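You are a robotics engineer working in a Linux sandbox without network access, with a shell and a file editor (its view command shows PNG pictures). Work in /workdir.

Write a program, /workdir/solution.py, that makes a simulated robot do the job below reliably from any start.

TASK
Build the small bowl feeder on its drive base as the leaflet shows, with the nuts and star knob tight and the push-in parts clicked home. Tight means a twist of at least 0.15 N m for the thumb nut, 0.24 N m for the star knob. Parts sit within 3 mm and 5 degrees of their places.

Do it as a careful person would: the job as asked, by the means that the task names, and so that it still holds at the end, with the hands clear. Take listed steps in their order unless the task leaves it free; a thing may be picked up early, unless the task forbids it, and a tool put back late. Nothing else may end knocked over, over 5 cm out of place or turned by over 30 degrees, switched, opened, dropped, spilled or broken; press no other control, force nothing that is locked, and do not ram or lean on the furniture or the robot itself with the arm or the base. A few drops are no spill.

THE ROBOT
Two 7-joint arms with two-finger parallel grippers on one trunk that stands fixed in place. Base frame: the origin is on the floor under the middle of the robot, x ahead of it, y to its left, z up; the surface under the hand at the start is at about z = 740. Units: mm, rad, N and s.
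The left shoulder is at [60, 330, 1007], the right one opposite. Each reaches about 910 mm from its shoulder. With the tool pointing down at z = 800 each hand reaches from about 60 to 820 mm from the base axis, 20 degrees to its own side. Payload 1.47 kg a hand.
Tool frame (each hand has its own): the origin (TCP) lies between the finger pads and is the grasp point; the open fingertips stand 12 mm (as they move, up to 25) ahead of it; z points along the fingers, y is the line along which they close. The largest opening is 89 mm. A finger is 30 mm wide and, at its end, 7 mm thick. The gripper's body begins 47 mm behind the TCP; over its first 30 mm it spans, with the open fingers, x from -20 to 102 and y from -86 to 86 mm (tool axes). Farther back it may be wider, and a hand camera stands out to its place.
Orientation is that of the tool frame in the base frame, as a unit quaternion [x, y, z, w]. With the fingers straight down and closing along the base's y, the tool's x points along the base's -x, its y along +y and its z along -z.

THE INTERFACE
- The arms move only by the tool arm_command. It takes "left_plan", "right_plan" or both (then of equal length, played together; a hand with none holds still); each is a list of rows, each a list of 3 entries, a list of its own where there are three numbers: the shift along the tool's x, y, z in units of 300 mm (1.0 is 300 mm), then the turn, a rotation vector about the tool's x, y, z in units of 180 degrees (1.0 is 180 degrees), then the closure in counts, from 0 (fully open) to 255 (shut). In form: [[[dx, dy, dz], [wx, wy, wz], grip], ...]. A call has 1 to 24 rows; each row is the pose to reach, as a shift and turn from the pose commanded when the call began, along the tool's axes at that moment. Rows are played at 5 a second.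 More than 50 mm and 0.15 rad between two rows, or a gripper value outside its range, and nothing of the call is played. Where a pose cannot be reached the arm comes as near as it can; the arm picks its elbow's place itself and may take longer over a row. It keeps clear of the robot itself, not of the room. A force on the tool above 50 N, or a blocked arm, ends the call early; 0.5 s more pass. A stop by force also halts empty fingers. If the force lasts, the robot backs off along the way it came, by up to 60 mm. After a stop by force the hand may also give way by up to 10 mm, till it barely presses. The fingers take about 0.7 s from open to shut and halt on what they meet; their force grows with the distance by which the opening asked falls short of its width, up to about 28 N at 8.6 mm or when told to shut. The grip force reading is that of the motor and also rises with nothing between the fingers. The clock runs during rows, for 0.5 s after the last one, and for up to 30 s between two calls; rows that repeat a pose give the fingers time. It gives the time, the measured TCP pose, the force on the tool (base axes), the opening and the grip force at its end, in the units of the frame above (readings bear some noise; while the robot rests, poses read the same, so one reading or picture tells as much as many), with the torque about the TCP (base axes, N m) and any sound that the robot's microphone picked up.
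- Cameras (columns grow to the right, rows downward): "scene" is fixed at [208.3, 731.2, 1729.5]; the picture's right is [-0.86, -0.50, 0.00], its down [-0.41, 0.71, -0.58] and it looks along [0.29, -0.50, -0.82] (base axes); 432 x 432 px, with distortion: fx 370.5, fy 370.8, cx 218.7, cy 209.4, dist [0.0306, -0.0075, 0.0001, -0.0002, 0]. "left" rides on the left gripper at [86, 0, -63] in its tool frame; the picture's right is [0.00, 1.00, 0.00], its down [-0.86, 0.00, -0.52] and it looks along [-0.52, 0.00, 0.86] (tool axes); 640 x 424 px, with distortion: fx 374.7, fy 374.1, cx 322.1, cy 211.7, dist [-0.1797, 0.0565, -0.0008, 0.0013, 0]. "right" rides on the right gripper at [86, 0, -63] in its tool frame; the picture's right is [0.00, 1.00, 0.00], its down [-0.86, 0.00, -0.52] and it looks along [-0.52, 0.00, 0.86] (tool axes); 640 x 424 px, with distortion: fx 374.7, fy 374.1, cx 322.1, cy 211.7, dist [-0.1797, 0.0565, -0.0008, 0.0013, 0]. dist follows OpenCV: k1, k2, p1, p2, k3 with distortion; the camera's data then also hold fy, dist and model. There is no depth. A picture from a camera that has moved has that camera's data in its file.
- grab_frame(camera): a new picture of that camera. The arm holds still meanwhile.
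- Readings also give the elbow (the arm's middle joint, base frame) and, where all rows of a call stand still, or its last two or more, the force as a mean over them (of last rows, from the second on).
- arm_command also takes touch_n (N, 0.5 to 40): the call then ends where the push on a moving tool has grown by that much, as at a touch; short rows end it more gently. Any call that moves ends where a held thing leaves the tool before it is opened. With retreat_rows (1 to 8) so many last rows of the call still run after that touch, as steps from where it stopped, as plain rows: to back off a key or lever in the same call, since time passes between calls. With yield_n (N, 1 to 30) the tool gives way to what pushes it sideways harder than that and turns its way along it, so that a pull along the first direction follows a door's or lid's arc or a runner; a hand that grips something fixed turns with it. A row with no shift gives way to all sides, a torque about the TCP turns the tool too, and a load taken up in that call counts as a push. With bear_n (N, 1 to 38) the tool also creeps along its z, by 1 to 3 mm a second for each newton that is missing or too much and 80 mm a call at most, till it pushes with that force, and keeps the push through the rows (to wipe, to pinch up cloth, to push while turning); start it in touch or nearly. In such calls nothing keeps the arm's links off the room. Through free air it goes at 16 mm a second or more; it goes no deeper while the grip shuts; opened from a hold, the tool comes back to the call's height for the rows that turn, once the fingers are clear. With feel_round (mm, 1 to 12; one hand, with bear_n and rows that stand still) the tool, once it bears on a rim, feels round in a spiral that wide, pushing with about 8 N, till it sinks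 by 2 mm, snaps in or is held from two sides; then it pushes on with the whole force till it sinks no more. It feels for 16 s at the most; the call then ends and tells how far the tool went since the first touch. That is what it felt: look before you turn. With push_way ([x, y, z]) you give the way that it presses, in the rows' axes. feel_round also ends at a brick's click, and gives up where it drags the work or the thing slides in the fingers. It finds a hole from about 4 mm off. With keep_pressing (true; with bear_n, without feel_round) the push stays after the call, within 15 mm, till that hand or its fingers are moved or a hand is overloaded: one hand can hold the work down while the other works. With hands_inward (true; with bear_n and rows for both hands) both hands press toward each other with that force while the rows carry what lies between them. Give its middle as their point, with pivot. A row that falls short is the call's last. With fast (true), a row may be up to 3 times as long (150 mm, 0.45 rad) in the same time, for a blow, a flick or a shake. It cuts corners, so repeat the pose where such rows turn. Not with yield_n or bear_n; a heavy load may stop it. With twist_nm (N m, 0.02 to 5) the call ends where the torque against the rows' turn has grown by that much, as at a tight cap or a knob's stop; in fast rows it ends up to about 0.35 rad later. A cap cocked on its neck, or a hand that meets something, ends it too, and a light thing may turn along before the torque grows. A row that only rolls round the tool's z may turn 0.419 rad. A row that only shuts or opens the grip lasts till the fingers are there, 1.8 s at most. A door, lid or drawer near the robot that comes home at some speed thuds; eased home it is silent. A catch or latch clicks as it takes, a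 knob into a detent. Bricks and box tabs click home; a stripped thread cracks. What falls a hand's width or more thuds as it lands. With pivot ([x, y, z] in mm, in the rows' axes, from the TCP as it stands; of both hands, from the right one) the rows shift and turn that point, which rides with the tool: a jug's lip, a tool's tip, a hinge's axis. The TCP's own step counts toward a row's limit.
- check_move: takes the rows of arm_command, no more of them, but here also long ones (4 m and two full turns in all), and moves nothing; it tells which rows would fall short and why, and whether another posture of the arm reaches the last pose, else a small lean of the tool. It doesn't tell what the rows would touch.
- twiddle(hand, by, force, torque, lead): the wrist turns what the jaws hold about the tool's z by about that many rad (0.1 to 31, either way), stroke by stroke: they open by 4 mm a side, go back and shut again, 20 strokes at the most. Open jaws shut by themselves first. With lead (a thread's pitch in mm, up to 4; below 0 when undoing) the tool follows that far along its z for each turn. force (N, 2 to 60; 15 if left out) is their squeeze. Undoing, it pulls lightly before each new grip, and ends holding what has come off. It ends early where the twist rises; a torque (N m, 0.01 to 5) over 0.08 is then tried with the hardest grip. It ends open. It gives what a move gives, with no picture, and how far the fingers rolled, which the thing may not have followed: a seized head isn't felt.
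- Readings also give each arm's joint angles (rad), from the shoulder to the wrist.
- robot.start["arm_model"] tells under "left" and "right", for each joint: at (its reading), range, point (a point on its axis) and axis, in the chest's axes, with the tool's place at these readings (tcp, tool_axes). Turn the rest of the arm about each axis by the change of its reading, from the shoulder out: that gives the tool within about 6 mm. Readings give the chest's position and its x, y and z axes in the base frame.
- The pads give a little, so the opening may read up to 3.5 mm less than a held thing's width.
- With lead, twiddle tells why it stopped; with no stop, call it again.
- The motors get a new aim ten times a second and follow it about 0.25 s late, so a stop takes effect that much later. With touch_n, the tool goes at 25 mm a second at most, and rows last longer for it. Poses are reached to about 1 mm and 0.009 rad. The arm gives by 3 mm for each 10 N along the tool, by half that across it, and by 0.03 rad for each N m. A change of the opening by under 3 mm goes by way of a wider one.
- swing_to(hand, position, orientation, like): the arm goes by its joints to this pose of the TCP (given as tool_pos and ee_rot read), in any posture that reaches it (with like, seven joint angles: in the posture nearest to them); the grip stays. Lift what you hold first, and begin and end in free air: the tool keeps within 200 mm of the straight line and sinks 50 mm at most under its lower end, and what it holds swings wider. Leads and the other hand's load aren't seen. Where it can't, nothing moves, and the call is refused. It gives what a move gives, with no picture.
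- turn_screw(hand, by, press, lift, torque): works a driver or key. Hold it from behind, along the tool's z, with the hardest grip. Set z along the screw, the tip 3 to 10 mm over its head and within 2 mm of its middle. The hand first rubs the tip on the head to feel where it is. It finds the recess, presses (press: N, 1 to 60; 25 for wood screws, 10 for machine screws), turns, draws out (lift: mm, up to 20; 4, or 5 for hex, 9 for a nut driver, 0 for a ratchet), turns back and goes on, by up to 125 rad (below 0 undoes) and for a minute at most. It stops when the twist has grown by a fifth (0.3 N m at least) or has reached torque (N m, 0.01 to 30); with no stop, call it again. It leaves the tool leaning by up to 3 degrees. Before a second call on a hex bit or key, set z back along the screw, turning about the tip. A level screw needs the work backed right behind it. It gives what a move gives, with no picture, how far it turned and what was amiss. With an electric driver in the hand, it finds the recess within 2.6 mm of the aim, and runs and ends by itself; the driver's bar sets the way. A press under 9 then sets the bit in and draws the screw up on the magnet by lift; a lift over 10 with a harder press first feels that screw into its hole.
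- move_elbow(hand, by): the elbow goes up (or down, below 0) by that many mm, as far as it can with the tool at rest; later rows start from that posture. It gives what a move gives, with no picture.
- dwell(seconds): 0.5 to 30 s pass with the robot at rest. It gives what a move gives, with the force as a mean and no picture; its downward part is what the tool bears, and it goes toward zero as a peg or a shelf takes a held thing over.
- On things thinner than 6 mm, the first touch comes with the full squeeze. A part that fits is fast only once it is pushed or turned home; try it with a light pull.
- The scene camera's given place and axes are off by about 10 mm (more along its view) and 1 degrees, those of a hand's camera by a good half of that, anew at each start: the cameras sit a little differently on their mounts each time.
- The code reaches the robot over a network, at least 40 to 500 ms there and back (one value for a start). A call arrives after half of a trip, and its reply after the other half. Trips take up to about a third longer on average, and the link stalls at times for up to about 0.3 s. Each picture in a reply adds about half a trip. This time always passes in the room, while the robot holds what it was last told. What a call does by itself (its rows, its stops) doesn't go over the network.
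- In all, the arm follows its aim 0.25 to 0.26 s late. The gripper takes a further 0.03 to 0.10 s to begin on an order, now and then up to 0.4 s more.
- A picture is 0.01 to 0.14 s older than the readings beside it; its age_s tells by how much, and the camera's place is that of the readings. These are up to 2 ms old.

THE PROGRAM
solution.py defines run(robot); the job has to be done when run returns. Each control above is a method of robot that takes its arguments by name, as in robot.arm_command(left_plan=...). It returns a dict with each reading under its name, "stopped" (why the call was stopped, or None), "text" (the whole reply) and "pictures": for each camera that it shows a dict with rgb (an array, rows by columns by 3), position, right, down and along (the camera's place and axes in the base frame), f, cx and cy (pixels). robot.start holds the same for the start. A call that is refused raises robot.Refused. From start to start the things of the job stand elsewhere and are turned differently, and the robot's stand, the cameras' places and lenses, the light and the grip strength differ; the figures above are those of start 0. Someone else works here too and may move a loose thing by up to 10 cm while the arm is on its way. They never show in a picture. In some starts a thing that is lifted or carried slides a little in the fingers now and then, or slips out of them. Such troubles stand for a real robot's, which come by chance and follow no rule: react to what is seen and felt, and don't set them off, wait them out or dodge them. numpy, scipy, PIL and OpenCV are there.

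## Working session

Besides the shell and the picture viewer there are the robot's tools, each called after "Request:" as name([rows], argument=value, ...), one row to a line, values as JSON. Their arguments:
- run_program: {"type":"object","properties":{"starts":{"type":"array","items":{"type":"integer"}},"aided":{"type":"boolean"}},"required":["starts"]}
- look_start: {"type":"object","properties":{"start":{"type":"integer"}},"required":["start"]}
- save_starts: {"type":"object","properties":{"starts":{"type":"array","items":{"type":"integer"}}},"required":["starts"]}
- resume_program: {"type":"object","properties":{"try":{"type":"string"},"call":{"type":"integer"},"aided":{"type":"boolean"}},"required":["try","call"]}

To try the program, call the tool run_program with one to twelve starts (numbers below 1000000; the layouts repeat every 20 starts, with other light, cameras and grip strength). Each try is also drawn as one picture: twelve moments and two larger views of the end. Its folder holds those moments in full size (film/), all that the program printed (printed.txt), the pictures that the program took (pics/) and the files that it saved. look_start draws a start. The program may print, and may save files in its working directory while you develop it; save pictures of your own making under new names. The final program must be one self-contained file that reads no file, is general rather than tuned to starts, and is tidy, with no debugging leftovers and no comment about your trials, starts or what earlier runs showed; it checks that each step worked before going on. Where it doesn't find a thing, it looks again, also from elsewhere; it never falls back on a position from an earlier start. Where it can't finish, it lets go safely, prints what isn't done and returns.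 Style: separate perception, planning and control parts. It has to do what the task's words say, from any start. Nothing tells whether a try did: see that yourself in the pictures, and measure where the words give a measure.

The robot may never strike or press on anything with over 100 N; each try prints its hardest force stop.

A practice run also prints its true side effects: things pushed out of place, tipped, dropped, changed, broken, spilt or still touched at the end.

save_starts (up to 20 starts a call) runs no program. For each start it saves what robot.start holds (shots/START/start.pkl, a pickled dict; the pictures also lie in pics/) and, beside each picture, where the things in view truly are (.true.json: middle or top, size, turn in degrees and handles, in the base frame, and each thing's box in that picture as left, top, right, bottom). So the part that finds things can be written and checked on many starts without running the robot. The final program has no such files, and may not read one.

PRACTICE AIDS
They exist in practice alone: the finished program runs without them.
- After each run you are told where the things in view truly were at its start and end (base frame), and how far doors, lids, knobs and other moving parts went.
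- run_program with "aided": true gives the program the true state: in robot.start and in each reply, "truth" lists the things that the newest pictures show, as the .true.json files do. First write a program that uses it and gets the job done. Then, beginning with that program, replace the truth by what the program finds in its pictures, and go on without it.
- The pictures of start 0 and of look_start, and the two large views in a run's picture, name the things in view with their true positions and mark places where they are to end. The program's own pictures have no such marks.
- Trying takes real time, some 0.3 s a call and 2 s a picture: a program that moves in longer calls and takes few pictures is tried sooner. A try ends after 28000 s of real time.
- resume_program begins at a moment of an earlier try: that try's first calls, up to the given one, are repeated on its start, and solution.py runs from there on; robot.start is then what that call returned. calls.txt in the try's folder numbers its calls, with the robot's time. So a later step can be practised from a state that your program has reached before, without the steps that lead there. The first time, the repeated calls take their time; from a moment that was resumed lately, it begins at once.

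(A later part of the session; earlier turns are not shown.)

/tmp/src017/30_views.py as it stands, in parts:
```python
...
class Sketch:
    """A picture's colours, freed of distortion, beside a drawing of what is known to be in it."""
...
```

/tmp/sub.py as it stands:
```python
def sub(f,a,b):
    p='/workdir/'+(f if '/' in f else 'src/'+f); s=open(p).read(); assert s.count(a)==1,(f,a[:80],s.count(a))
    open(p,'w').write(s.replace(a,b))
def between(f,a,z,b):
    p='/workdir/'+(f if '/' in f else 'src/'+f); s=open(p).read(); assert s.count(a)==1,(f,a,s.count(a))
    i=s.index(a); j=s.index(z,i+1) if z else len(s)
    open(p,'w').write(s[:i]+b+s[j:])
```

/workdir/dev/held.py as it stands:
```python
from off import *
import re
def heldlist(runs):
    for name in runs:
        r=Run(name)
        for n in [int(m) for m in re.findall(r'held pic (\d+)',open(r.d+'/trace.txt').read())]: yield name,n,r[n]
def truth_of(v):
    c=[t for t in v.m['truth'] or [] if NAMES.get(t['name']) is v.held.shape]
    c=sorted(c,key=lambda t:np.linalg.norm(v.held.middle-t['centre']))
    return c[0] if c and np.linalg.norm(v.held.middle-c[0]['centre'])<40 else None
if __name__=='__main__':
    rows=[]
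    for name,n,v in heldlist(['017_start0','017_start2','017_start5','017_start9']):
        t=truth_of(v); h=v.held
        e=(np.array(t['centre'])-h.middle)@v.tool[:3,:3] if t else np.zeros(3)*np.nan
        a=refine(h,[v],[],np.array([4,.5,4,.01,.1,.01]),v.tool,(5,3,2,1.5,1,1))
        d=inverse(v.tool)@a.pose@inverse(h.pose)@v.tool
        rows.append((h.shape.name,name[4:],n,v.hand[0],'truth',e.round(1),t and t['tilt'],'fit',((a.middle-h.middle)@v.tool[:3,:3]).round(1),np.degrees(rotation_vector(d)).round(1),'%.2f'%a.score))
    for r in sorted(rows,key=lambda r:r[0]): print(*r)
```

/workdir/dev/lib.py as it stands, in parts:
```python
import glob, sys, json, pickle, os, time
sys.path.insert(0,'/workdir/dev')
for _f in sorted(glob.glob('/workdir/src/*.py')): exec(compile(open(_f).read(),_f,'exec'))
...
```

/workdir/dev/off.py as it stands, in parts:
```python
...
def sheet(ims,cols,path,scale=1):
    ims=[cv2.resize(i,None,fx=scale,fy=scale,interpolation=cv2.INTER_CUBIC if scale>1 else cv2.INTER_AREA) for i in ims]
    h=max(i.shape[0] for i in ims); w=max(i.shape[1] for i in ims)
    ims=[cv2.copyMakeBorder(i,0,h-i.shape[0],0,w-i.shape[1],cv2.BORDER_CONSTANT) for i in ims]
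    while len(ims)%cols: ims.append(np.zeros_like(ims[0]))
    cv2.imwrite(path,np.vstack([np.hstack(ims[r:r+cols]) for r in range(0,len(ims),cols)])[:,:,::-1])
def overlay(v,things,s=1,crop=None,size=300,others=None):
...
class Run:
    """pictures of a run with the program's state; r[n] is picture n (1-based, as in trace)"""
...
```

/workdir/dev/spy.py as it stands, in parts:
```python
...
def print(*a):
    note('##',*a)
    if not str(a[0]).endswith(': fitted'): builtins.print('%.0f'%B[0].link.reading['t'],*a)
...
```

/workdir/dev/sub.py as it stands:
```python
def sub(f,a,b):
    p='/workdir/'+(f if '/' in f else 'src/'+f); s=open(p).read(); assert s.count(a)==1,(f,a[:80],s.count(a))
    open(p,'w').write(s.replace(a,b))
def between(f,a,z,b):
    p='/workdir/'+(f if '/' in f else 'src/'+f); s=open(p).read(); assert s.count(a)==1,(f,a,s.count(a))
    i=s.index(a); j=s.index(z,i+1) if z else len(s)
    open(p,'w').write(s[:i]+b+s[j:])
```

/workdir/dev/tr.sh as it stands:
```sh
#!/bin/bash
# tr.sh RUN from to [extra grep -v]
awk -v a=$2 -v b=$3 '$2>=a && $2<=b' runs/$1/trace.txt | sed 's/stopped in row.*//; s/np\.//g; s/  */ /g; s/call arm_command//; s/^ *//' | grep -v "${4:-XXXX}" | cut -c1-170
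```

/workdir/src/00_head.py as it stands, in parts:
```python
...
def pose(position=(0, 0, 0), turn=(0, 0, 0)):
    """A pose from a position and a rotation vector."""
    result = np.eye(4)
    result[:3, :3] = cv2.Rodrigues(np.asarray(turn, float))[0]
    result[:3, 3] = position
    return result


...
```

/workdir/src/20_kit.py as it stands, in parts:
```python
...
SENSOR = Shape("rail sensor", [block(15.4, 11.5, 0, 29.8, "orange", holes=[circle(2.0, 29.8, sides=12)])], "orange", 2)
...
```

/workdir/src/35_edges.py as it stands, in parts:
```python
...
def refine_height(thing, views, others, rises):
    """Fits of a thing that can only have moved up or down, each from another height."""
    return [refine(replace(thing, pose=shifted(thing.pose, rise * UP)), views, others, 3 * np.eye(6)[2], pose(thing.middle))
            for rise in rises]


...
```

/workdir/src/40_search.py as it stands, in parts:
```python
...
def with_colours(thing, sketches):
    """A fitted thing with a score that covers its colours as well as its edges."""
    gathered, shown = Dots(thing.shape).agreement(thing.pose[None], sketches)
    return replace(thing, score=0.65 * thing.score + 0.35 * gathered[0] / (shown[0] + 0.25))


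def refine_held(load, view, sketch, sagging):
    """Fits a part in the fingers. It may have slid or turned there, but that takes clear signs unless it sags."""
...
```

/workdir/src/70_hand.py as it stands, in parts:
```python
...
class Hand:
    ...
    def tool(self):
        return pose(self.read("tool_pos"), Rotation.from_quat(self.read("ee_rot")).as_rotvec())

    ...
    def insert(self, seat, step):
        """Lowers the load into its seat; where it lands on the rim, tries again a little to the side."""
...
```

Request:
run_program(starts=[1,3,4,6,7,8,10,11,12,13,14,15], aided=true)

```text
start 1: the program ran to its end; ended at 1755 s after 575 calls; force stops 0; side effects: none; picture: runs/018_start1/film.png
truly, at the start (base frame, mm): magnet coil middle [529.0, 157.0, 768.0], turned -7.0 degrees; leaf spring pack middle [666.0, 134.0, 788.0], turned -88.0 degrees; leaf spring pack middle [436.0, -63.0, 788.0], turned -95.0 degrees; leaf spring pack middle [411.0, 118.0, 788.0], turned 61.0 degrees; armature plate middle [405.0, 349.0, 773.0], turned -73.0 degrees; feeder bowl middle [610.0, 300.0, 767.0], turned 76.0 degrees; centre cone middle [767.0, -299.0, 746.0], turned 44.0 degrees; feed rail middle [386.0, -188.0, 748.0], turned 55.0 degrees; square post middle [665.0, -420.0, 834.0], turned -90.0 degrees; level switch middle [804.0, -399.0, 762.0], turned -173.0 degrees; thumb nut middle [564.0, -216.0, 747.0], turned 134.0 degrees; thumb nut middle [548.0, -352.0, 747.0], turned 33.0 degrees; thumb nut middle [700.0, -137.0, 747.0], turned 154.0 degrees; star knob middle [491.0, -346.0, 755.0], turned 162.0 degrees; rail pillar middle [665.0, -300.0, 833.0], turned -90.0 degrees; rail pillar middle [665.0, -360.0, 833.0],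 turned -90.0 degrees
truly, at the end (base frame, mm): magnet coil middle [580.0, 6.0, 808.0], turned -17.0 degrees; leaf spring pack middle [632.0, 5.0, 828.0], turned -90.0 degrees; feeder bowl middle [578.0, 5.0, 915.0], turned -89.0 degrees; centre cone middle [581.0, 5.0, 904.0], turned 81.0 degrees; feed rail middle [496.0, -114.0, 925.0], turned -90.0 degrees; square post middle [615.0, -100.0, 842.0], turned -90.0 degrees; level switch middle [616.0, -73.0, 932.0], turned -92.0 degrees; star knob middle [580.0, 5.0, 924.0], turned 180.0 degrees; rail pillar middle [489.0, -80.0, 841.0], turned -66.0 degrees; rail pillar middle [489.0, -150.0, 841.0], turned -66.0 degrees; rail sensor middle [487.0, -114.0, 940.0], turned -90.0 degrees; plug-in relay middle [638.0, -165.0, 804.0], turned 90.0 degrees; fuse carrier middle [594.0, -165.0, 799.0], turned 174.0 degrees; speed knob middle [548.0, -165.0, 795.0], turned 59.0 degrees
1755 The feeder is built.
calls 575 pics 93 real 3146 cpu 222

start 3: the program ran to its end; ended at 1936 s after 698 calls; force stops 0; side effects: none; picture: runs/018_start3/film.png
truly, at the start (base frame, mm): magnet coil middle [585.0, 310.0, 768.0], turned -98.0 degrees; leaf spring pack middle [457.0, 327.0, 788.0], turned -87.0 degrees; leaf spring pack middle [359.0, 262.0, 788.0], turned -79.0 degrees; leaf spring pack middle [684.0, 159.0, 788.0], turned -18.0 degrees; armature plate middle [342.0, 473.0, 773.0], turned 58.0 degrees; feeder bowl middle [538.0, 492.0, 767.0], turned 73.0 degrees; centre cone middle [727.0, -308.0, 746.0], turned 52.0 degrees; feed rail middle [419.0, -440.0, 748.0], turned -4.0 degrees; square post middle [615.0, -270.0, 834.0], turned -90.0 degrees; level switch middle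 [333.0, 137.0, 762.0], turned -26.0 degrees; thumb nut middle [531.0, -331.0, 747.0], turned 49.0 degrees; thumb nut middle [461.0, -83.0, 747.0], turned 96.0 degrees; thumb nut middle [374.0, -41.0, 747.0], turned 37.0 degrees; star knob middle [405.0, -194.0, 755.0], turned -177.0 degrees; rail pillar middle [615.0, -150.0, 833.0], turned -90.0 degrees; rail pillar middle [615.0, -210.0, 833.0], turned -90.0 degrees
truly, at the end (base frame, mm): magnet coil middle [530.0, 156.0, 808.0], turned -123.0 degrees; leaf spring pack middle [504.0, 201.0, 828.0], turned 30.0 degrees; leaf spring pack middle [504.0, 110.0, 828.0], turned 149.0 degrees; leaf spring pack middle [582.0, 155.0, 828.0], turned -90.0 degrees; armature plate middle [522.0, 162.0, 889.0], turned 31.0 degrees; feeder bowl middle [528.0, 155.0, 915.0], turned -89.0 degrees; centre cone middle [531.0, 155.0, 904.0], turned 88.0 degrees; feed rail middle [446.0, 35.0, 925.0], turned -90.0 degrees; square post middle [565.0, 50.0, 842.0], turned -90.0 degrees; level switch middle [565.0, 77.0, 932.0], turned -90.0 degrees; thumb nut middle [510.0, 204.0, 871.0], turned 57.0 degrees; star knob middle [530.0, 155.0, 924.0], turned -176.0 degrees; rail pillar middle [438.0, 70.0, 841.0], turned -60.0 degrees; rail pillar middle [439.0, 0.0, 841.0], turned -60.0 degrees; rail sensor middle [437.0, 35.0, 940.0], turned -89.0 degrees; plug-in relay middle [588.0, -15.0, 804.0], turned -90.0 degrees
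151 speed knob: the fingers shut to 0 mm, which does not fit the speed knob; trying again
165 speed knob: the speed knob is not where it was; trying again
   found [ 318.2 -105.3    0. ] tilt 0 yaw -0 
413 magnet coil: the magnet coil slipped out of the fingers; trying again
   found [582.  289.1  -0. ] tilt 0 yaw -0 
1285 centre cone: the centre cone slipped out of the fingers; trying again
   found [ 726.8 -299.6    0. ] tilt 0 yaw 0 
1331 centre cone: the centre cone slipped out of the fingers; trying again
   found [ 720.8 -223.8    0. ] tilt 0 yaw -0 
1375 centre cone: the centre cone slipped out of the fingers; trying again
   found [ 716.5 -175.7    0. ] tilt 0 yaw 0 
1936 The feeder is built.
calls 698 pics 117 real 3542 cpu 292

start 4: the program ran to its end; ended at 1742 s after 546 calls; force stops 0; side effects: none; picture: runs/018_start4/film.png
truly, at the start (base frame, mm): magnet coil middle [370.0, 14.0, 768.0], turned 24.0 degrees; leaf spring pack middle [332.0, -158.0, 788.0], turned -54.0 degrees; leaf spring pack middle [347.0, 215.0, 788.0], turned 24.0 degrees; leaf spring pack middle [386.0, 132.0, 788.0], turned -137.0 degrees; armature plate middle [351.0, 326.0, 773.0], turned -176.0 degrees; feeder bowl middle [571.0, 293.0, 767.0], turned 177.0 degrees; centre cone middle [420.0, -548.0, 746.0], turned 83.0 degrees; feed rail middle [464.0, -424.0, 748.0], turned 67.0 degrees; square post middle [615.0, -420.0, 834.0], turned -90.0 degrees; level switch middle [570.0, -523.0, 762.0], turned -179.0 degrees; thumb nut middle [521.0, -262.0, 747.0], turned 68.0 degrees; thumb nut middle [368.0, -94.0, 747.0], turned 21.0 degrees; thumb nut middle [716.0, -214.0, 747.0], turned 48.0 degrees; star knob middle [711.0, -338.0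, 755.0], turned 21.0 degrees; rail pillar middle [615.0, -300.0, 833.0], turned -90.0 degrees; rail pillar middle [615.0, -360.0, 833.0], turned -90.0 degrees
truly, at the end (base frame, mm): leaf spring pack middle [582.0, 5.0, 828.0], turned -90.0 degrees; armature plate middle [529.0, -6.0, 889.0], turned 151.0 degrees; feeder bowl middle [528.0, 5.0, 915.0], turned -90.0 degrees; centre cone middle [530.0, 5.0, 904.0], turned 143.0 degrees; feed rail middle [446.0, -115.0, 925.0], turned -90.0 degrees; square post middle [565.0, -100.0, 842.0], turned -90.0 degrees; level switch middle [566.0, -73.0, 932.0], turned -90.0 degrees; star knob middle [530.0, 5.0, 924.0], turned 3.0 degrees; rail pillar middle [439.0, -80.0, 841.0], turned -66.0 degrees; rail pillar middle [439.0, -150.0, 841.0], turned -66.0 degrees; rail sensor middle [437.0, -115.0, 940.0], turned -90.0 degrees; plug-in relay middle [588.0, -165.0, 804.0], turned 90.0 degrees; fuse carrier middle [544.0, -165.0, 799.0], turned -44.0 degrees; speed knob middle [498.0, -165.0, 795.0], turned -94.0 degrees
1742 The feeder is built.
calls 546 pics 93 real 3160 cpu 234

start 6: the program ran to its end; ended at 1919 s after 604 calls; force stops 0; side effects: none; picture: runs/018_start6/film.png
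truly, at the start (base frame, mm): magnet coil middle [716.0, 223.0, 768.0], turned -166.0 degrees; leaf spring pack middle [503.0, 380.0, 788.0], turned 52.0 degrees; leaf spring pack middle [413.0, 205.0, 788.0], turned 150.0 degrees; leaf spring pack middle [721.0, 138.0, 788.0], turned -172.0 degrees; armature plate middle [446.0, 494.0, 773.0], turned 162.0 degrees; feeder bowl middle [669.0, 426.0, 767.0], turned -1.0 degrees; centre cone middle [586.0, -188.0, 746.0], turned 67.0 degrees; feed rail middle [452.0, -193.0, 748.0], turned -112.0 degrees; square post middle [665.0, -320.0, 834.0], turned -90.0 degrees; level switch middle [748.0, -179.0, 762.0], turned -50.0 degrees; thumb nut middle [373.0, -148.0, 747.0], turned -31.0 degrees; thumb nut middle [423.0, 17.0, 747.0], turned -146.0 degrees; thumb nut middle [503.0, -468.0, 747.0], turned 66.0 degrees; star knob middle [620.0, -370.0, 755.0], turned 15.0 degrees; rail pillar middle [665.0, -200.0, 833.0], turned -90.0 degrees; rail pillar middle [665.0, -260.0, 833.0], turned -90.0 degrees
truly, at the end (base frame, mm): leaf spring pack middle [554.0, 150.0, 828.0], turned 29.0 degrees; feeder bowl middle [577.0, 105.0, 915.0], turned -90.0 degrees; centre cone middle [581.0, 105.0, 904.0], turned 94.0 degrees; feed rail middle [496.0, -15.0, 925.0], turned -90.0 degrees; square post middle [615.0, 0.0, 842.0], turned -90.0 degrees; level switch middle [615.0, 27.0, 932.0], turned -91.0 degrees; star knob middle [580.0, 105.0, 924.0], turned 7.0 degrees; rail pillar middle [489.0, 20.0, 841.0], turned -58.0 degrees; rail pillar middle [489.0, -50.0, 841.0], turned -59.0 degrees; rail sensor middle [487.0, -15.0, 940.0], turned 90.0 degrees; plug-in relay middle [638.0, -65.0, 804.0], turned 90.0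 degrees; fuse carrier middle [593.0, -64.0, 799.0], turned -82.0 degrees
1231 centre cone: the centre cone slipped out of the fingers; trying again
   found [ 578.  -171.2    0. ] tilt 0 yaw -0 
1746 square post: the square post is not where it was; trying again
   found [ 665.8 -321.1    4.9] tilt 8 yaw -1 
1919 The feeder is built.
calls 604 pics 107 real 3575 cpu 272

start 7: the program ran to its end; ended at 1759 s after 592 calls; force stops 0; side effects: none; picture: runs/018_start7/film.png
truly, at the start (base frame, mm): magnet coil middle [302.0, 155.0, 768.0], turned -92.0 degrees; leaf spring pack middle [307.0, 292.0, 788.0], turned 173.0 degrees; leaf spring pack middle [366.0, 187.0, 788.0], turned 5.0 degrees; leaf spring pack middle [527.0, 241.0, 788.0], turned 89.0 degrees; armature plate middle [321.0, 434.0, 773.0], turned 70.0 degrees; feeder bowl middle [521.0, 390.0, 767.0], turned -52.0 degrees; centre cone middle [310.0, -410.0, 746.0], turned -159.0 degrees; feed rail middle [678.0, -413.0, 748.0], turned 39.0 degrees; square post middle [565.0, -370.0, 834.0], turned -90.0 degrees; level switch middle [389.0, -234.0, 762.0], turned 21.0 degrees; thumb nut middle [332.0, -69.0, 747.0], turned 28.0 degrees; thumb nut middle [646.0, -89.0, 747.0], turned -143.0 degrees; thumb nut middle [243.0, -116.0, 747.0], turned 73.0 degrees; star knob middle [306.0, -313.0, 755.0], turned 80.0 degrees; rail pillar middle [565.0, -250.0, 833.0], turned -90.0 degrees; rail pillar middle [565.0, -310.0, 833.0], turned -90.0 degrees
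truly, at the end (base frame, mm): feeder bowl middle [478.0, 54.0, 915.0], turned -89.0 degrees; centre cone middle [481.0, 54.0, 904.0], turned -101.0 degrees; feed rail middle [396.0, -64.0, 925.0], turned -90.0 degrees; square post middle [515.0, -50.0, 842.0], turned -90.0 degrees; level switch middle [514.0, -23.0, 932.0], turned -88.0 degrees; star knob middle [480.0, 54.0, 924.0], turned 59.0 degrees; rail pillar middle [389.0, -30.0, 841.0], turned -55.0 degrees; rail pillar middle [389.0, -100.0, 841.0], turned -55.0 degrees; rail sensor middle [387.0, -64.0, 940.0], turned 90.0 degrees; plug-in relay middle [538.0, -115.0, 804.0], turned 90.0 degrees; fuse carrier middle [493.0, -114.0, 799.0], turned 116.0 degrees; speed knob middle [448.0, -115.0, 795.0], turned -171.0 degrees
177 fuse: there is no way to grip it; trying again
   found [ 529.9 -309.5    0. ] tilt 0 yaw 0 
1758 The feeder is built.
calls 592 pics 99 real 3484 cpu 383

start 8: the program ran to its end; ended at 1717 s after 568 calls; force stops 0; side effects: none; picture: runs/018_start8/film.png
truly, at the start (base frame, mm): magnet coil middle [383.0, 86.0, 768.0], turned -142.0 degrees; leaf spring pack middle [534.0, 492.0, 788.0], turned -102.0 degrees; leaf spring pack middle [406.0, -22.0, 788.0], turned -39.0 degrees; leaf spring pack middle [736.0, -45.0, 788.0], turned 90.0 degrees; armature plate middle [393.0, 349.0, 773.0], turned 30.0 degrees; feeder bowl middle [616.0, 300.0, 767.0], turned -19.0 degrees; centre cone middle [399.0, -255.0, 746.0], turned 105.0 degrees; feed rail middle [492.0, -387.0, 748.0], turned 12.0 degrees; square post middle [665.0, -370.0, 834.0], turned -90.0 degrees; level switch middle [419.0, -477.0, 762.0], turned 101.0 degrees; thumb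 nut middle [751.0, -142.0, 747.0], turned -17.0 degrees; thumb nut middle [573.0, -212.0, 747.0], turned 134.0 degrees; thumb nut middle [498.0, -450.0, 747.0], turned -113.0 degrees; star knob middle [386.0, -89.0, 755.0], turned -115.0 degrees; rail pillar middle [665.0, -250.0, 833.0], turned -90.0 degrees; rail pillar middle [665.0, -310.0, 833.0], turned -90.0 degrees
truly, at the end (base frame, mm): leaf spring pack middle [554.0, 10.0, 828.0], turned 149.0 degrees; leaf spring pack middle [555.0, 100.0, 828.0], turned 29.0 degrees; feeder bowl middle [577.0, 55.0, 915.0], turned -90.0 degrees; centre cone middle [579.0, 54.0, 904.0], turned 135.0 degrees; feed rail middle [496.0, -65.0, 925.0], turned -90.0 degrees; square post middle [615.0, -50.0, 842.0], turned -90.0 degrees; level switch middle [615.0, -23.0, 932.0], turned -90.0 degrees; star knob middle [580.0, 55.0, 924.0], turned -118.0 degrees; rail pillar middle [489.0, -30.0, 841.0], turned -55.0 degrees; rail pillar middle [489.0, -100.0, 841.0], turned -71.0 degrees; rail sensor middle [487.0, -65.0, 940.0], turned 90.0 degrees; plug-in relay middle [638.0, -115.0, 804.0], turned -90.0 degrees; fuse carrier middle [594.0, -115.0, 799.0], turned 175.0 degrees; speed knob middle [548.0, -115.0, 795.0], turned -56.0 degrees
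1716 The feeder is built.
calls 568 pics 98 real 3442 cpu 318

start 10: the program ran to its end; ended at 1878 s after 646 calls; force stops 0; side effects: none; picture: runs/018_start10/film.png
truly, at the start (base frame, mm): magnet coil middle [365.0, 55.0, 768.0], turned -57.0 degrees; leaf spring pack middle [588.0, 269.0, 788.0], turned 50.0 degrees; leaf spring pack middle [352.0, 133.0, 788.0], turned 86.0 degrees; leaf spring pack middle [348.0, 193.0, 788.0], turned 11.0 degrees; armature plate middle [345.0, 483.0, 773.0], turned 141.0 degrees; feeder bowl middle [548.0, 464.0, 767.0], turned 115.0 degrees; centre cone middle [480.0, -169.0, 746.0], turned -131.0 degrees; feed rail middle [699.0, -403.0, 748.0], turned 166.0 degrees; square post middle [615.0, -320.0, 834.0], turned -90.0 degrees; level switch middle [336.0, -92.0, 762.0], turned 179.0 degrees; thumb nut middle [683.0, -56.0, 747.0], turned 155.0 degrees; thumb nut middle [345.0, -241.0, 747.0], turned 158.0 degrees; thumb nut middle [392.0, -177.0, 747.0], turned 43.0 degrees; star knob middle [327.0, -185.0, 755.0], turned 42.0 degrees; rail pillar middle [615.0, -200.0, 833.0], turned -90.0 degrees; rail pillar middle [615.0, -260.0, 833.0], turned -90.0 degrees
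truly, at the end (base frame, mm): leaf spring pack middle [504.0, 150.0, 828.0], turned 29.0 degrees; feeder bowl middle [527.0, 104.0, 915.0], turned -89.0 degrees; centre cone middle [531.0, 104.0, 904.0], turned -109.0 degrees; feed rail middle [446.0, -14.0, 925.0], turned -90.0 degrees; square post middle [565.0, 0.0, 842.0], turned -90.0 degrees; level switch middle [565.0, 27.0, 932.0], turned -90.0 degrees; star knob middle [530.0, 104.0, 924.0], turned 60.0 degrees; rail pillar middle [439.0, 20.0, 841.0], turned -57.0 degrees; rail pillar middle [439.0, -50.0, 841.0], turned 169.0 degrees; rail sensor middle [437.0, -14.0, 940.0], turned 90.0 degrees; plug-in relay middle [588.0, -65.0, 804.0], turned 90.0 degrees; fuse carrier middle [544.0, -65.0, 799.0], turned -12.0 degrees
300 magnet coil: the magnet coil is not where it was; trying again
   found [315.8  37.1  -0. ] tilt 0 yaw 0 
1577 rail pillar: the rail pillar slipped out of the fingers; trying again
   found [ 558.  -240.2    8.4] tilt 90 yaw 54 
1878 The feeder is built.
calls 646 pics 106 real 3423 cpu 262

start 11: the program ran to its end; ended at 2037 s after 782 calls; force stops 0; side effects: none; picture: runs/018_start11/film.png
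truly, at the start (base frame, mm): magnet coil middle [634.0, 238.0, 768.0], turned 32.0 degrees; leaf spring pack middle [380.0, 233.0, 788.0], turned 3.0 degrees; leaf spring pack middle [266.0, 115.0, 788.0], turned -153.0 degrees; leaf spring pack middle [563.0, 228.0, 788.0], turned -106.0 degrees; armature plate middle [318.0, 399.0, 773.0], turned -43.0 degrees; feeder bowl middle [531.0, 443.0, 767.0], turned 137.0 degrees; centre cone middle [687.0, -291.0, 746.0], turned -116.0 degrees; feed rail middle [472.0, -451.0, 748.0], turned -85.0 degrees; square post middle [565.0, -320.0, 834.0], turned -90.0 degrees; level switch middle [652.0, 1.0, 762.0], turned 32.0 degrees; thumb nut middle [446.0, -116.0, 747.0], turned 101.0 degrees; thumb nut middle [349.0, -278.0, 747.0], turned 130.0 degrees; thumb nut middle [647.0, -428.0, 747.0], turned 124.0 degrees; star knob middle [459.0, -306.0, 755.0], turned -101.0 degrees; rail pillar middle [565.0, -200.0, 833.0], turned -90.0 degrees; rail pillar middle [565.0, -260.0, 833.0], turned -90.0 degrees
truly, at the end (base frame, mm): magnet coil middle [481.0, 105.0, 808.0], turned 19.0 degrees; leaf spring pack middle [455.0, 150.0, 828.0], turned 29.0 degrees; leaf spring pack middle [454.0, 60.0, 828.0], turned 149.0 degrees; leaf spring pack middle [532.0, 105.0, 828.0], turned -90.0 degrees; armature plate middle [490.0, 109.0, 889.0], turned -89.0 degrees; feeder bowl middle [477.0, 105.0, 915.0], turned -88.0 degrees; centre cone middle [481.0, 106.0, 904.0], turned -80.0 degrees; feed rail middle [396.0, -15.0, 925.0], turned -90.0 degrees; square post middle [515.0, 0.0, 842.0], turned -90.0 degrees; level switch middle [514.0, 27.0, 932.0], turned -89.0 degrees; thumb nut middle [460.0, 153.0, 871.0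], turned 155.0 degrees; star knob middle [480.0, 106.0, 924.0], turned -58.0 degrees; rail pillar middle [389.0, 20.0, 841.0], turned -52.0 degrees; rail pillar middle [389.0, -50.0, 841.0], turned -52.0 degrees; rail sensor middle [387.0, -15.0, 940.0], turned 90.0 degrees; plug-in relay middle [538.0, -65.0, 804.0], turned -90.0 degrees
1176 centre cone: the centre cone slipped out of the fingers; trying again
   found [ 678.5 -233.9    0. ] tilt 0 yaw -0 
1642 rail sensor: the rail sensor is not where it was; trying again
   found [249.5 -14.2   8. ] tilt 90 yaw -91 
2037 The feeder is built.
calls 782 pics 118 real 3750 cpu 264

start 12: the program ran to its end; ended at 2433 s after 820 calls; force stops 0; side effects: none; picture: runs/018_start12/film.png
truly, at the start (base frame, mm): magnet coil middle [598.0, 145.0, 768.0], turned 94.0 degrees; leaf spring pack middle [536.0, 81.0, 788.0], turned 84.0 degrees; leaf spring pack middle [485.0, 135.0, 788.0], turned -118.0 degrees; leaf spring pack middle [295.0, 28.0, 788.0], turned 28.0 degrees; armature plate middle [304.0, 253.0, 773.0], turned -24.0 degrees; feeder bowl middle [535.0, 303.0, 767.0], turned -40.0 degrees; centre cone middle [509.0, -555.0, 746.0], turned -133.0 degrees; feed rail middle [480.0, -386.0, 748.0], turned -88.0 degrees; square post middle [565.0, -470.0, 834.0], turned -90.0 degrees; level switch middle [663.0, -460.0, 762.0], turned -81.0 degrees; thumb nut middle [329.0, -181.0, 747.0], turned 132.0 degrees; thumb nut middle [612.0, -176.0, 747.0], turned -138.0 degrees; thumb nut middle [370.0, -403.0, 747.0], turned 80.0 degrees; star knob middle [388.0, -456.0, 755.0], turned -157.0 degrees; rail pillar middle [565.0, -350.0, 833.0], turned -90.0 degrees; rail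 pillar middle [565.0, -410.0, 833.0], turned -90.0 degrees
truly, at the end (base frame, mm): 
367 magnet coil: the magnet coil did not find its seat; setting it down
   found [357.7 134.6  23.2] tilt 91 yaw -113 
479 magnet coil: the magnet coil slipped out of the fingers; trying again
   found [364.  311.1  23.3] tilt 90 yaw -151 
   found [378.2 429.8  -0. ] tilt 0 yaw 0 
1481 star knob: the star knob is not where it was; trying again
   found [ 472.8 -474.8   -0. ] tilt 0 yaw 113 
   found [ 389.3 -197.6  198.5] tilt 88 yaw -77 
   found [ 386.6 -165.5  185.3] tilt 0 yaw -90 LOST
2398 Stopping: the rail sensor is nowhere to be seen.
2432 Not fitted: rail sensor, square post, level switch.
calls 820 pics 161 real 4475 cpu 587

start 13: the program ran to its end; ended at 925 s after 182 calls; force stops 0; side effects: none; picture: runs/018_start13/film.png
truly, at the start (base frame, mm): magnet coil middle [723.0, 166.0, 768.0], turned 116.0 degrees; leaf spring pack middle [709.0, 82.0, 788.0], turned 108.0 degrees; leaf spring pack middle [351.0, 72.0, 788.0], turned -97.0 degrees; leaf spring pack middle [418.0, -64.0, 788.0], turned -82.0 degrees; armature plate middle [372.0, 206.0, 773.0], turned 62.0 degrees; feeder bowl middle [620.0, 439.0, 767.0], turned -35.0 degrees; centre cone middle [384.0, -374.0, 746.0], turned 13.0 degrees; feed rail middle [577.0, -322.0, 748.0], turned 95.0 degrees; square post middle [665.0, -370.0, 834.0], turned -90.0 degrees; level switch middle [743.0, -156.0, 762.0], turned -142.0 degrees; thumb nut middle [502.0, -207.0, 747.0], turned 93.0 degrees; thumb nut middle [768.0, -247.0, 747.0], turned -147.0 degrees; thumb nut middle [518.0, -515.0, 747.0], turned -108.0 degrees; star knob middle [388.0, -303.0, 755.0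], turned 57.0 degrees; rail pillar middle [665.0, -250.0, 833.0], turned -90.0 degrees; rail pillar middle [665.0, -310.0, 833.0], turned -90.0 degrees
truly, at the end (base frame, mm): magnet coil middle [723.0, 166.0, 768.0], turned 116.0 degrees; leaf spring pack middle [709.0, 82.0, 788.0], turned 108.0 degrees; leaf spring pack middle [351.0, 72.0, 788.0], turned -97.0 degrees; leaf spring pack middle [418.0, -64.0, 788.0], turned -82.0 degrees; armature plate middle [372.0, 206.0, 773.0], turned 62.0 degrees; feeder bowl middle [620.0, 439.0, 767.0], turned -35.0 degrees; centre cone middle [384.0, -374.0, 746.0], turned 13.0 degrees; feed rail middle [577.0, -322.0, 748.0], turned 95.0 degrees; square post middle [665.0, -370.0, 834.0], turned -90.0 degrees; level switch middle [743.0, -156.0, 762.0], turned -142.0 degrees; thumb nut middle [502.0, -207.0, 747.0], turned 93.0 degrees; thumb nut middle [768.0, -247.0, 747.0], turned -147.0 degrees; thumb nut middle [518.0, -515.0, 747.0], turned -108.0 degrees; rail pillar middle [665.0, -250.0, 833.0], turned -90.0 degrees; rail pillar middle [665.0, -310.0, 833.0], turned -90.0 degrees; rail sensor middle [361.0, 9.0, 755.0], turned 112.0 degrees
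214 fuse: the fuse is not where it was; trying again
   found [ 720.4 -337.2    0. ] tilt 0 yaw -0 
240 fuse: there is no way to grip it; trying again
   found [ 720.4 -337.     0. ] tilt 0 yaw -0 
292 fuse: there is no way to grip it; trying again
   found [ 720.2 -337.     0. ] tilt 0 yaw 0 
345 fuse: there is no way to grip it; trying again
   found [ 720.2 -336.8    0. ] tilt 0 yaw -0 
398 fuse: there is no way to grip it; trying again
   found [ 720.3 -336.9    0. ] tilt 0 yaw 0 
452 fuse: there is no way to grip it; trying again
   found [ 720.4 -336.8    0. ] tilt 0 yaw 0 
506 fuse: there is no way to grip it; trying again
   found [ 720.4 -336.9    0. ] tilt 0 yaw -0 
561 fuse: there is no way to grip it; trying again
   found [ 720.4 -337.     0. ] tilt 0 yaw 0 
615 fuse: there is no way to grip it; trying again
   found [ 720.3 -337.     0. ] tilt 0 yaw -0 
670 fuse: there is no way to grip it; trying again
   found [ 720.3 -336.9    0. ] tilt 0 yaw 0 
724 fuse: there is no way to grip it; trying again
   found [ 720.3 -336.9    0. ] tilt 0 yaw -0 
779 fuse: there is no way to grip it; trying again
   found [ 720.3 -337.     0. ] tilt 0 yaw -0 
833 fuse: there is no way to grip it; trying again
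   found [ 720.3 -336.8    0. ] tilt 0 yaw 0 
888 fuse: there is no way to grip it; trying again
888 Stopping: the fuse could not be fitted.
925 Not fitted: fuse, relay, magnet coil, spring pack, spring pack, spring pack, armature plate, thumb nut, thumb nut, thumb nut, feeder bowl, centre cone, star knob, rail pillar, rail pillar, feed rail, rail sensor, square post, level switch.
calls 182 pics 59 real 2696 cpu 1130

start 14: the program ran to its end; ended at 2392 s after 598 calls; force stops 0; side effects: none; picture: runs/018_start14/film.png
truly, at the start (base frame, mm): magnet coil middle [657.0, 136.0, 768.0], turned 162.0 degrees; leaf spring pack middle [323.0, 111.0, 788.0], turned -94.0 degrees; leaf spring pack middle [492.0, 153.0, 788.0], turned 176.0 degrees; leaf spring pack middle [679.0, -25.0, 788.0], turned -82.0 degrees; armature plate middle [361.0, 274.0, 773.0], turned -68.0 degrees; feeder bowl middle [551.0, 359.0, 767.0], turned 105.0 degrees; centre cone middle [518.0, -368.0, 746.0], turned -146.0 degrees; feed rail middle [474.0, -488.0, 748.0], turned -94.0 degrees; square post middle [615.0, -470.0, 834.0], turned -90.0 degrees; level switch middle [760.0, -521.0, 762.0], turned 67.0 degrees; thumb nut middle [388.0, -276.0, 747.0], turned 95.0 degrees; thumb nut middle [376.0, -160.0, 747.0], turned 165.0 degrees; thumb nut middle [416.0, -527.0, 747.0], turned 63.0 degrees; star knob middle [308.0, -374.0, 755.0], turned -47.0 degrees; rail pillar middle [615.0, -350.0, 833.0], turned -90.0 degrees; rail pillar middle [615.0, -410.0, 833.0], turned -90.0 degrees
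truly, at the end (base frame, mm): leaf spring pack middle [504.0, -90.0, 828.0], turned 149.0 degrees; armature plate middle [540.0, -42.0, 889.0], turned -89.0 degrees; feeder bowl middle [528.0, -46.0, 915.0], turned -89.0 degrees; centre cone middle [530.0, -46.0, 904.0], turned -116.0 degrees; level switch middle [760.0, -521.0, 762.0], turned 67.0 degrees; rail pillar middle [439.0, -130.0, 841.0], turned -66.0 degrees; rail pillar middle [439.0, -200.0, 841.0], turned -66.0 degrees; plug-in relay middle [588.0, -215.0, 804.0], turned 90.0 degrees; fuse carrier middle [544.0, -215.0, 799.0], turned 26.0 degrees; speed knob middle [498.0, -215.0, 795.0], turned -146.0 degrees
1685 level switch: there is no way to grip it; trying again
   found [ 770.2 -496.8   -0. ] tilt 0 yaw -113 
1732 level switch: there is no way to grip it; trying again
   found [ 770.2 -496.7   -0. ] tilt 0 yaw -113 
1783 level switch: there is no way to grip it; trying again
   found [ 770.1 -496.5   -0. ] tilt 0 yaw -113 
1837 level switch: there is no way to grip it; trying again
   found [ 770.  -496.6    0. ] tilt 0 yaw -113 
1888 level switch: there is no way to grip it; trying again
   found [ 770.2 -496.5   -0. ] tilt 0 yaw -113 
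1940 level switch: there is no way to grip it; trying again
   found [ 770.2 -496.8    0. ] tilt 0 yaw -113 
1992 level switch: there is no way to grip it; trying again
   found [ 770.  -496.6    0. ] tilt 0 yaw -113 
2044 level switch: there is no way to grip it; trying again
   found [ 770.2 -496.7    0. ] tilt 0 yaw -113 
2098 level switch: there is no way to grip it; trying again
   found [ 770.2 -496.5   -0. ] tilt 0 yaw -113 
2149 level switch: there is no way to grip it; trying again
   found [ 770.1 -496.8   -0. ] tilt 0 yaw -113 
2201 level switch: there is no way to grip it; trying again
   found [ 770.1 -496.8    0. ] tilt 0 yaw -113 
2252 level switch: there is no way to grip it; trying again
   found [ 770.1 -496.8    0. ] tilt 0 yaw -113 
2304 level switch: there is no way to grip it; trying again
   found [ 770.3 -496.5   -0. ] tilt 0 yaw -113 
2357 level switch: there is no way to grip it; trying again
2357 Stopping: the level switch could not be fitted.
2392 Not fitted: level switch.
calls 598 pics 126 real 4879 cpu 1232

start 15: the program ran to its end; ended at 2234 s after 544 calls; force stops 0; side effects: none; picture: runs/018_start15/film.png
truly, at the start (base frame, mm): magnet coil middle [686.0, 188.0, 768.0], turned -66.0 degrees; leaf spring pack middle [384.0, 242.0, 788.0], turned 82.0 degrees; leaf spring pack middle [639.0, 339.0, 788.0], turned -38.0 degrees; leaf spring pack middle [342.0, 182.0, 788.0], turned 98.0 degrees; armature plate middle [386.0, 360.0, 773.0], turned -173.0 degrees; feeder bowl middle [575.0, 556.0, 767.0], turned -147.0 degrees; centre cone middle [334.0, -23.0, 746.0], turned -176.0 degrees; feed rail middle [809.0, -122.0, 748.0], turned -76.0 degrees; square post middle [615.0, -270.0, 834.0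], turned -90.0 degrees; level switch middle [411.0, -241.0, 762.0], turned 151.0 degrees; thumb nut middle [531.0, -121.0, 747.0], turned 146.0 degrees; thumb nut middle [391.0, -91.0, 747.0], turned -101.0 degrees; thumb nut middle [343.0, -155.0, 747.0], turned 111.0 degrees; star knob middle [327.0, -384.0, 755.0], turned 27.0 degrees; rail pillar middle [615.0, -150.0, 833.0], turned -90.0 degrees; rail pillar middle [615.0, -210.0, 833.0], turned -90.0 degrees
truly, at the end (base frame, mm): leaf spring pack middle [504.0, 110.0, 828.0], turned 149.0 degrees; feeder bowl middle [528.0, 155.0, 915.0], turned -90.0 degrees; centre cone middle [532.0, 155.0, 904.0], turned -149.0 degrees; feed rail middle [809.0, -122.0, 748.0], turned -76.0 degrees; square post middle [615.0, -270.0, 834.0], turned -90.0 degrees; level switch middle [411.0, -241.0, 762.0], turned 151.0 degrees; star knob middle [531.0, 155.0, 924.0], turned 68.0 degrees; rail pillar middle [438.0, 70.0, 841.0], turned -68.0 degrees; rail pillar middle [438.0, 0.0, 841.0], turned -68.0 degrees; rail sensor middle [690.0, -116.0, 755.0], turned 158.0 degrees; plug-in relay middle [588.0, -15.0, 804.0], turned -90.0 degrees; fuse carrier middle [543.0, -14.0, 799.0], turned -94.0 degrees; speed knob middle [498.0, -15.0, 795.0], turned 70.0 degrees
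1525 feed rail: there is no way to grip it; trying again
   found [ 802.5 -123.6    0. ] tilt 0 yaw -76 
1576 feed rail: there is no way to grip it; trying again
   found [ 802.6 -123.8    0. ] tilt 0 yaw -76 
1628 feed rail: there is no way to grip it; trying again
   found [ 802.4 -123.7    0. ] tilt 0 yaw -76 
1680 feed rail: there is no way to grip it; trying again
   found [ 802.3 -123.7    0. ] tilt 0 yaw -76 
1732 feed rail: there is no way to grip it; trying again
   found [ 802.1 -123.9    0. ] tilt 0 yaw -76 
1784 feed rail: there is no way to grip it; trying again
   found [ 802.  -123.8    0. ] tilt 0 yaw -76 
1835 feed rail: there is no way to grip it; trying again
   found [ 802.2 -123.7    0. ] tilt 0 yaw -76 
1887 feed rail: there is no way to grip it; trying again
   found [ 802.4 -123.8    0. ] tilt 0 yaw -76 
1940 feed rail: there is no way to grip it; trying again
   found [ 801.9 -123.6    0. ] tilt 0 yaw -76 
1991 feed rail: there is no way to grip it; trying again
   found [ 801.9 -123.8    0. ] tilt 0 yaw -76 
2043 feed rail: there is no way to grip it; trying again
   found [ 802.  -123.7    0. ] tilt 0 yaw -76 
2095 feed rail: there is no way to grip it; trying again
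   found [ 802.1 -123.9    0. ] tilt 0 yaw -76 
2147 feed rail: there is no way to grip it; trying again
   found [ 802.  -123.9    0. ] tilt 0 yaw -76 
2199 feed rail: there is no way to grip it; trying again
2199 Stopping: the feed rail could not be fitted.
2234 Not fitted: feed rail, rail sensor, square post, level switch.
calls 544 pics 115 real 4568 cpu 970
```

```bash
cd /workdir
dev/tr.sh 018_start12 1880 2420 "seated\|twiddle\|identify\|check" | cut -c1-150 | head -70; for s in 1 3 4 6 7 8 10 11; do grep -h "check\|settle" runs/018_start$s/trace.txt | tail -2 | cut -c12-330; done
```

```text
624 1882 feel 3 [ 0.6 -0.1 1.5] F [-1.5, -0.2, -2.1] w 37.3 
625 1884 feel 8 [0.6 0. 1.5] F [-0.5, -0.9, -2.0] w 37.3 
628 1886 placed pic 109 1 [ 0.5 0.1 -0. ] (1.5) 0.69
628 1886 inspect [ 0. 0.5 -0. ] angle 0.1 (True_, True_) 
628 1886 ## feed rail: fitted
628 1886 pick rail sensor [ 247.6 -457.2 0. ] tilt 0 yaw -16 right cost 0.2 grip 0.0 lean 0 -> 0 to [ 387.6 -164.8 185.3] tilt 0 yaw -90
630 1892 confirm rail sensor pic 110 [ 0.2 0.1 -0. ] 0.63
636 1900 gripped 12.0
638 1905 held pic 111 [-2.7 0.1 4.5] [ 0.2 2.4 -0.5] 0.46 418
639 1907 feel 3 [ 0. -0.4 12.2] F [-0.2, -0.4, -0.6] w 12.0 
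643 1912 feel 3 [-0.1 0.6 3.7] F [0.8, 0.5, 0.3] w 12.0 
644 1914 feel 8 [0.1 1. 3.6] F [0.0, -0.2, 0.4] w 12.0 
645 1916 feel 12 [0. 0.2 3.5] F [-0.7, 1.2, 1.3] w 12.0 
646 1918 feel 16 [0.5 0.3 3.7] F [0.3, -0.8, 1.5] w 12.0 
647 1920 feel 20 [0. 0.3 3.6] F [-0.6, 0.5, 1.7] w 12.0 
650 1923 placed pic 112 1 [-0.5 -0.1 5.6] (3.7) 0.43
654 1934 placed pic 114 3 [-0.9 -0.5 -0. ] (3.7) 0.34
654 1934 askew [ 1.1 -0. -2.1] 5.9 deg 0.36
654 1934 inspect [ 0.5 -0.5 -0. ] angle 4.0 (True_, True_) 
656 1944 feel 3 [ 1. -0.5 -1.6] F [0.2, 0.5, -0.6] w 0.1 
657 1946 feel 12 [ 0.3 0.2 -5.8] F [0.1, 1.3, 2.8] w 0.1 
658 1947 feel 20 [ 1.7 1.8 -7.1] F [-4.0, 3.6, 14.8] w 0.1 
660 1950 feel 30 [ 1.8 5.9 -9. ] F [-5.2, 6.5, 20.6] w 0.1 
665 1955 placed pic 115 1 [ 0.3 0.4 -0. ] (-0.0) 0.13
669 1964 placed pic 117 3 [0.8 0.4 2.3] (-0.0) 0.17
669 1964 askew [0.3 3.5 1.9] 5.2 deg 0.27
669 1964 inspect [-2.7 2.1 4.2] angle 6.4 lost (True_, False_) 
669 1964 relocate rail sensor pic 118 [ 389.3 -162. 189.5] tilt 5 yaw -86
683 2016 relocated rail sensor [ 389.3 -197.6 198.5] tilt 88 yaw -77 pic 123 
683 2016 pick rail sensor [ 389.3 -197.6 198.5] tilt 88 yaw -77 right cost 16.5 grip 4.3 lean 28 -> -60 to [ 408. -392. 3.6] tilt 0 yaw -90
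685 2035 confirm rail sensor pic 124 [-0.3 0. -0. ] 0.59
691 2043 gripped 11.9
693 2048 held pic 125 [ 0. -0. 0.] [-0. 0. 0.] 0.45 357
697 2054 set down [ 407.9 -392.4 -0. ] tilt 0 yaw -89 0.68 
697 2054 pick rail sensor [ 407.9 -392.4 -0. ] tilt 0 yaw -89 right cost 0.2 grip 0.0 lean 0 -> 0 to [ 387.6 -164.7 185.3] tilt 0 yaw -90
701 2062 confirm rail sensor pic 127 [-0.2 0.9 0. ] 0.66
706 2069 gripped 11.9
708 2075 held pic 128 [-3.7 0.2 2.2] [ 0.1 2.3 -0.5] 0.48 429
709 2077 feel 3 [ 0.6 1. 12.5] F [-0.6, -0.2, -0.1] w 11.9 
713 2082 feel 3 [ 0.4 -0. 4. ] F [-0.1, 0.3, 0.5] w 11.9 
714 2084 feel 8 [0.2 0.2 4. ] F [-0.6, -0.7, 1.0] w 11.9 
715 2086 feel 12 [0.6 0.2 4. ] F [-0.2, -0.1, 1.0] w 11.9 
716 2088 feel 16 [ 0.6 -0.5 4. ] F [-0.2, 0.4, 1.0] w 11.9 
717 2091 feel 20 [ 0.7 -0.5 3.7] F [-0.6, -0.4, 1.9] w 11.9 
720 2093 placed pic 129 1 [0.9 0.1 2.4] (3.7) 0.54
726 2106 placed pic 131 3 [1.2 0.3 2.6] (3.7) 0.38
726 2106 askew [-0.4 2.1 3.3] 1.3 deg 0.58
726 2106 inspect [-2.3 1.1 5.9] angle 1.0 (True_, False_) 
728 2117 feel 3 [-0.2 0.8 6.5] F [0.0, 0.1, 0.5] w 0.1 
729 2119 feel 12 [0.1 0.8 6.5] F [-0.5, -0.6, 0.4] w 0.1 
730 2121 feel 20 [0.1 0.4 6.5] F [-0.6, -0.1, 0.3] w 0.1 
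731 2124 feel 30 [1.5 1.2 5.9] F [-6.3, -3.6, 29.6] w 0.1 
733 2126  thud 
734 2128  thud 
736 2129 placed pic 132 1 [0.1 0.6 2.5] (5.9) 0.16
740 2138 placed pic 134 3 [-1. -0.9 -0. ] (5.9) 0.17
740 2138 askew [-0.7 3.3 2.2] 5.5 deg 0.22
740 2138 inspect [ 0.7 -0.5 -0. ] angle 0.4 lost (True_, True_) 
740 2138 relocate rail sensor pic 135 [ 386.6 -165.5 185.3] tilt 0 yaw -90
819 2398 relocated rail sensor [ 386.6 -165.5 185.3] tilt 0 yaw -90 pic 161 LOST
819 2398 ## Stopping: the rail sensor is nowhere to be seen.
  check plate 0.00/0 bowl 0.55/7661 coil 0.19/114 rail 0.67/5133 cone 0.73/1353 pack 0.31/282 pack 0.00/0 pack 0.77/82 switch 0.53/2749 knob 0.59/487 nut 0.00/0 nut 0.00/0 nut 0.00/0 sensor 0.69/455 fuse 0.69/191 relay 0.57/716 knob 0.54/1700 post 0.28/474 pillar 0.53/435 pillar 0.50/398
settle [[0.5763, 0.8487, 1.0673, 1.414], [0.0037, 0.0047, 0.0065, 0.0089], [3.0, 3.0, 3.0, 3.0]]
  check bowl 0.49/7714 plate 0.00/0 coil 0.23/83 cone 0.69/1363 rail 0.70/4411 pack 0.68/41 pack 0.23/216 switch 0.51/3003 pack 0.00/0 nut 0.00/0 nut 0.00/0 knob 0.46/500 nut 0.00/0 sensor 0.73/517 fuse 0.50/269 relay 0.59/543 knob 0.44/1805 post 0.62/569 pillar 0.57/439 pillar 0.62/424
settle [[0.668, 0.8806, 1.1036, 1.4005], [0.004, 0.0048, 0.0069, 0.0083], [3.0, 3.0, 3.0, 3.0]]
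  check bowl 0.59/7394 plate 0.00/0 coil 0.38/136 rail 0.75/4861 cone 0.78/1378 pack 0.44/285 switch 0.60/2801 pack 0.29/110 pack 0.80/91 nut 0.00/0 knob 0.69/258 nut 0.00/0 nut 0.00/0 fuse 0.76/271 sensor 0.73/463 knob 0.52/1660 relay 0.68/727 post 0.39/621 pillar 0.60/490 pillar 0.51/390
settle [[0.5747, 0.7216, 0.8779, 1.0318], [0.0031, 0.0045, 0.0064, 0.0086], [3.0, 3.0, 3.0, 3.0]]
  check plate 0.00/0 coil 0.00/0 bowl 0.57/7825 cone 0.79/1378 rail 0.75/4690 switch 0.57/2584 pack 0.00/0 pack 0.00/0 pack 0.00/0 knob 0.45/484 nut 0.00/0 fuse 0.50/255 sensor 0.72/367 nut 0.00/0 nut 0.00/0 relay 0.69/484 knob 0.51/1778 post 0.53/354 pillar 0.50/355 pillar 0.53/429
settle [[0.402, 0.7272, 0.9363, 1.2162], [0.0032, 0.005, 0.0067, 0.0089], [3.0, 3.0, 3.0, 3.0]]
  check plate 0.00/0 coil 0.38/158 bowl 0.59/7212 cone 0.79/1292 rail 0.71/4892 pack 0.43/323 pack 0.33/112 switch 0.58/2738 pack 0.76/118 knob 0.65/377 nut 0.00/0 nut 0.00/0 fuse 0.74/173 sensor 0.70/444 nut 0.00/0 relay 0.66/712 knob 0.50/1591 post 0.48/612 pillar 0.58/545 pillar 0.55/426
settle [[0.5977, 0.7562, 0.9253, 1.2384], [0.0042, 0.0059, 0.0074, 0.0111], [3.0, 3.0, 3.0, 3.0]]
  check bowl 0.59/7544 plate 0.49/23 coil 0.45/143 cone 0.81/1311 rail 0.73/5265 pack 0.00/0 pack 0.69/100 switch 0.60/2707 pack 0.48/309 knob 0.69/472 nut 0.00/0 nut 0.00/0 nut 0.00/0 sensor 0.77/435 fuse 0.80/163 knob 0.60/1655 relay 0.68/702 post 0.51/480 pillar 0.62/485 pillar 0.54/432
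settle [[0.5076, 0.7452, 0.9444, 1.0723], [0.0036, 0.0046, 0.0068, 0.0089], [3.0, 3.0, 3.0, 3.0]]
  check plate 0.00/0 bowl 0.54/7275 coil 0.25/105 cone 0.78/1270 rail 0.67/4383 pack 0.35/202 pack 0.00/0 pack 0.27/25 switch 0.45/2818 knob 0.46/485 nut 0.00/0 sensor 0.68/434 nut 0.00/0 fuse 0.46/259 nut 0.00/0 relay 0.55/519 knob 0.44/1715 post 0.48/506 pillar 0.54/436 pillar 0.47/448
settle [[0.54, 0.7904, 1.0205, 1.5432], [0.0029, 0.0048, 0.0068, 0.0089], [3.0, 3.0, 3.0, 3.0]]
  check coil 0.21/95 plate 0.00/0 bowl 0.52/7020 rail 0.63/4171 cone 0.76/1252 pack 0.00/0 pack 0.37/190 switch 0.55/2742 pack 0.00/0 nut 0.00/0 knob 0.37/488 nut 0.00/0 sensor 0.59/367 fuse 0.44/240 nut 0.00/0 knob 0.40/1666 relay 0.61/502 post 0.45/485 pillar 0.55/425 pillar 0.55/432
settle [[0.625, 0.8287, 1.0359, 1.5772], [0.0031, 0.0058, 0.0074, 0.0104], [3.0, 3.0, 3.0, 3.0]]
```

```bash
cd /workdir/dev && cat > /tmp/t2.py <<'E'
import sys; sys.path.insert(0,'/workdir/dev')
from held import *
r=Run('018_start12'); ims=[]
for n in (111,128):
    v=r[n]; t=truth_of(v); h=v.held
    print(n,t and (np.array(t['centre'])-h.middle)@v.tool[:3,:3],t and t['tilt'])
    known=[k for k in v.things if k.shape is not SENSOR]; sk=Sketch(v,v.m['table'],known)
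    a=refine_held(v.load,v,sk,False); a=replace(a,pose=v.tool@a.pose)
    z=[with_colours(f,[sk]) for f in refine_height(h,[v],[],(0,-4))]; print([(round(f.score,2),round(f.pose[2,3]-h.pose[2,3],1)) for f in z],a.score)
    ims+=[overlay(v,[],crop=h,size=400),overlay(v,[h],crop=h,size=400),overlay(v,[a],crop=h,size=400)]
sheet(ims,3,'/workdir/v/a.png')
E
OMP_NUM_THREADS=1 python /tmp/t2.py; grep -h "held pic" ../runs/018_*/trace.txt | wc -l
```

```text
111 None None
[(np.float64(0.37), np.float64(-2.2)), (np.float64(0.37), np.float64(-2.2))] 0.4538377131209336
128 None None
[(np.float64(0.36), np.float64(0.6)), (np.float64(0.3), np.float64(-5.2))] 0.4765982976688302
223
```

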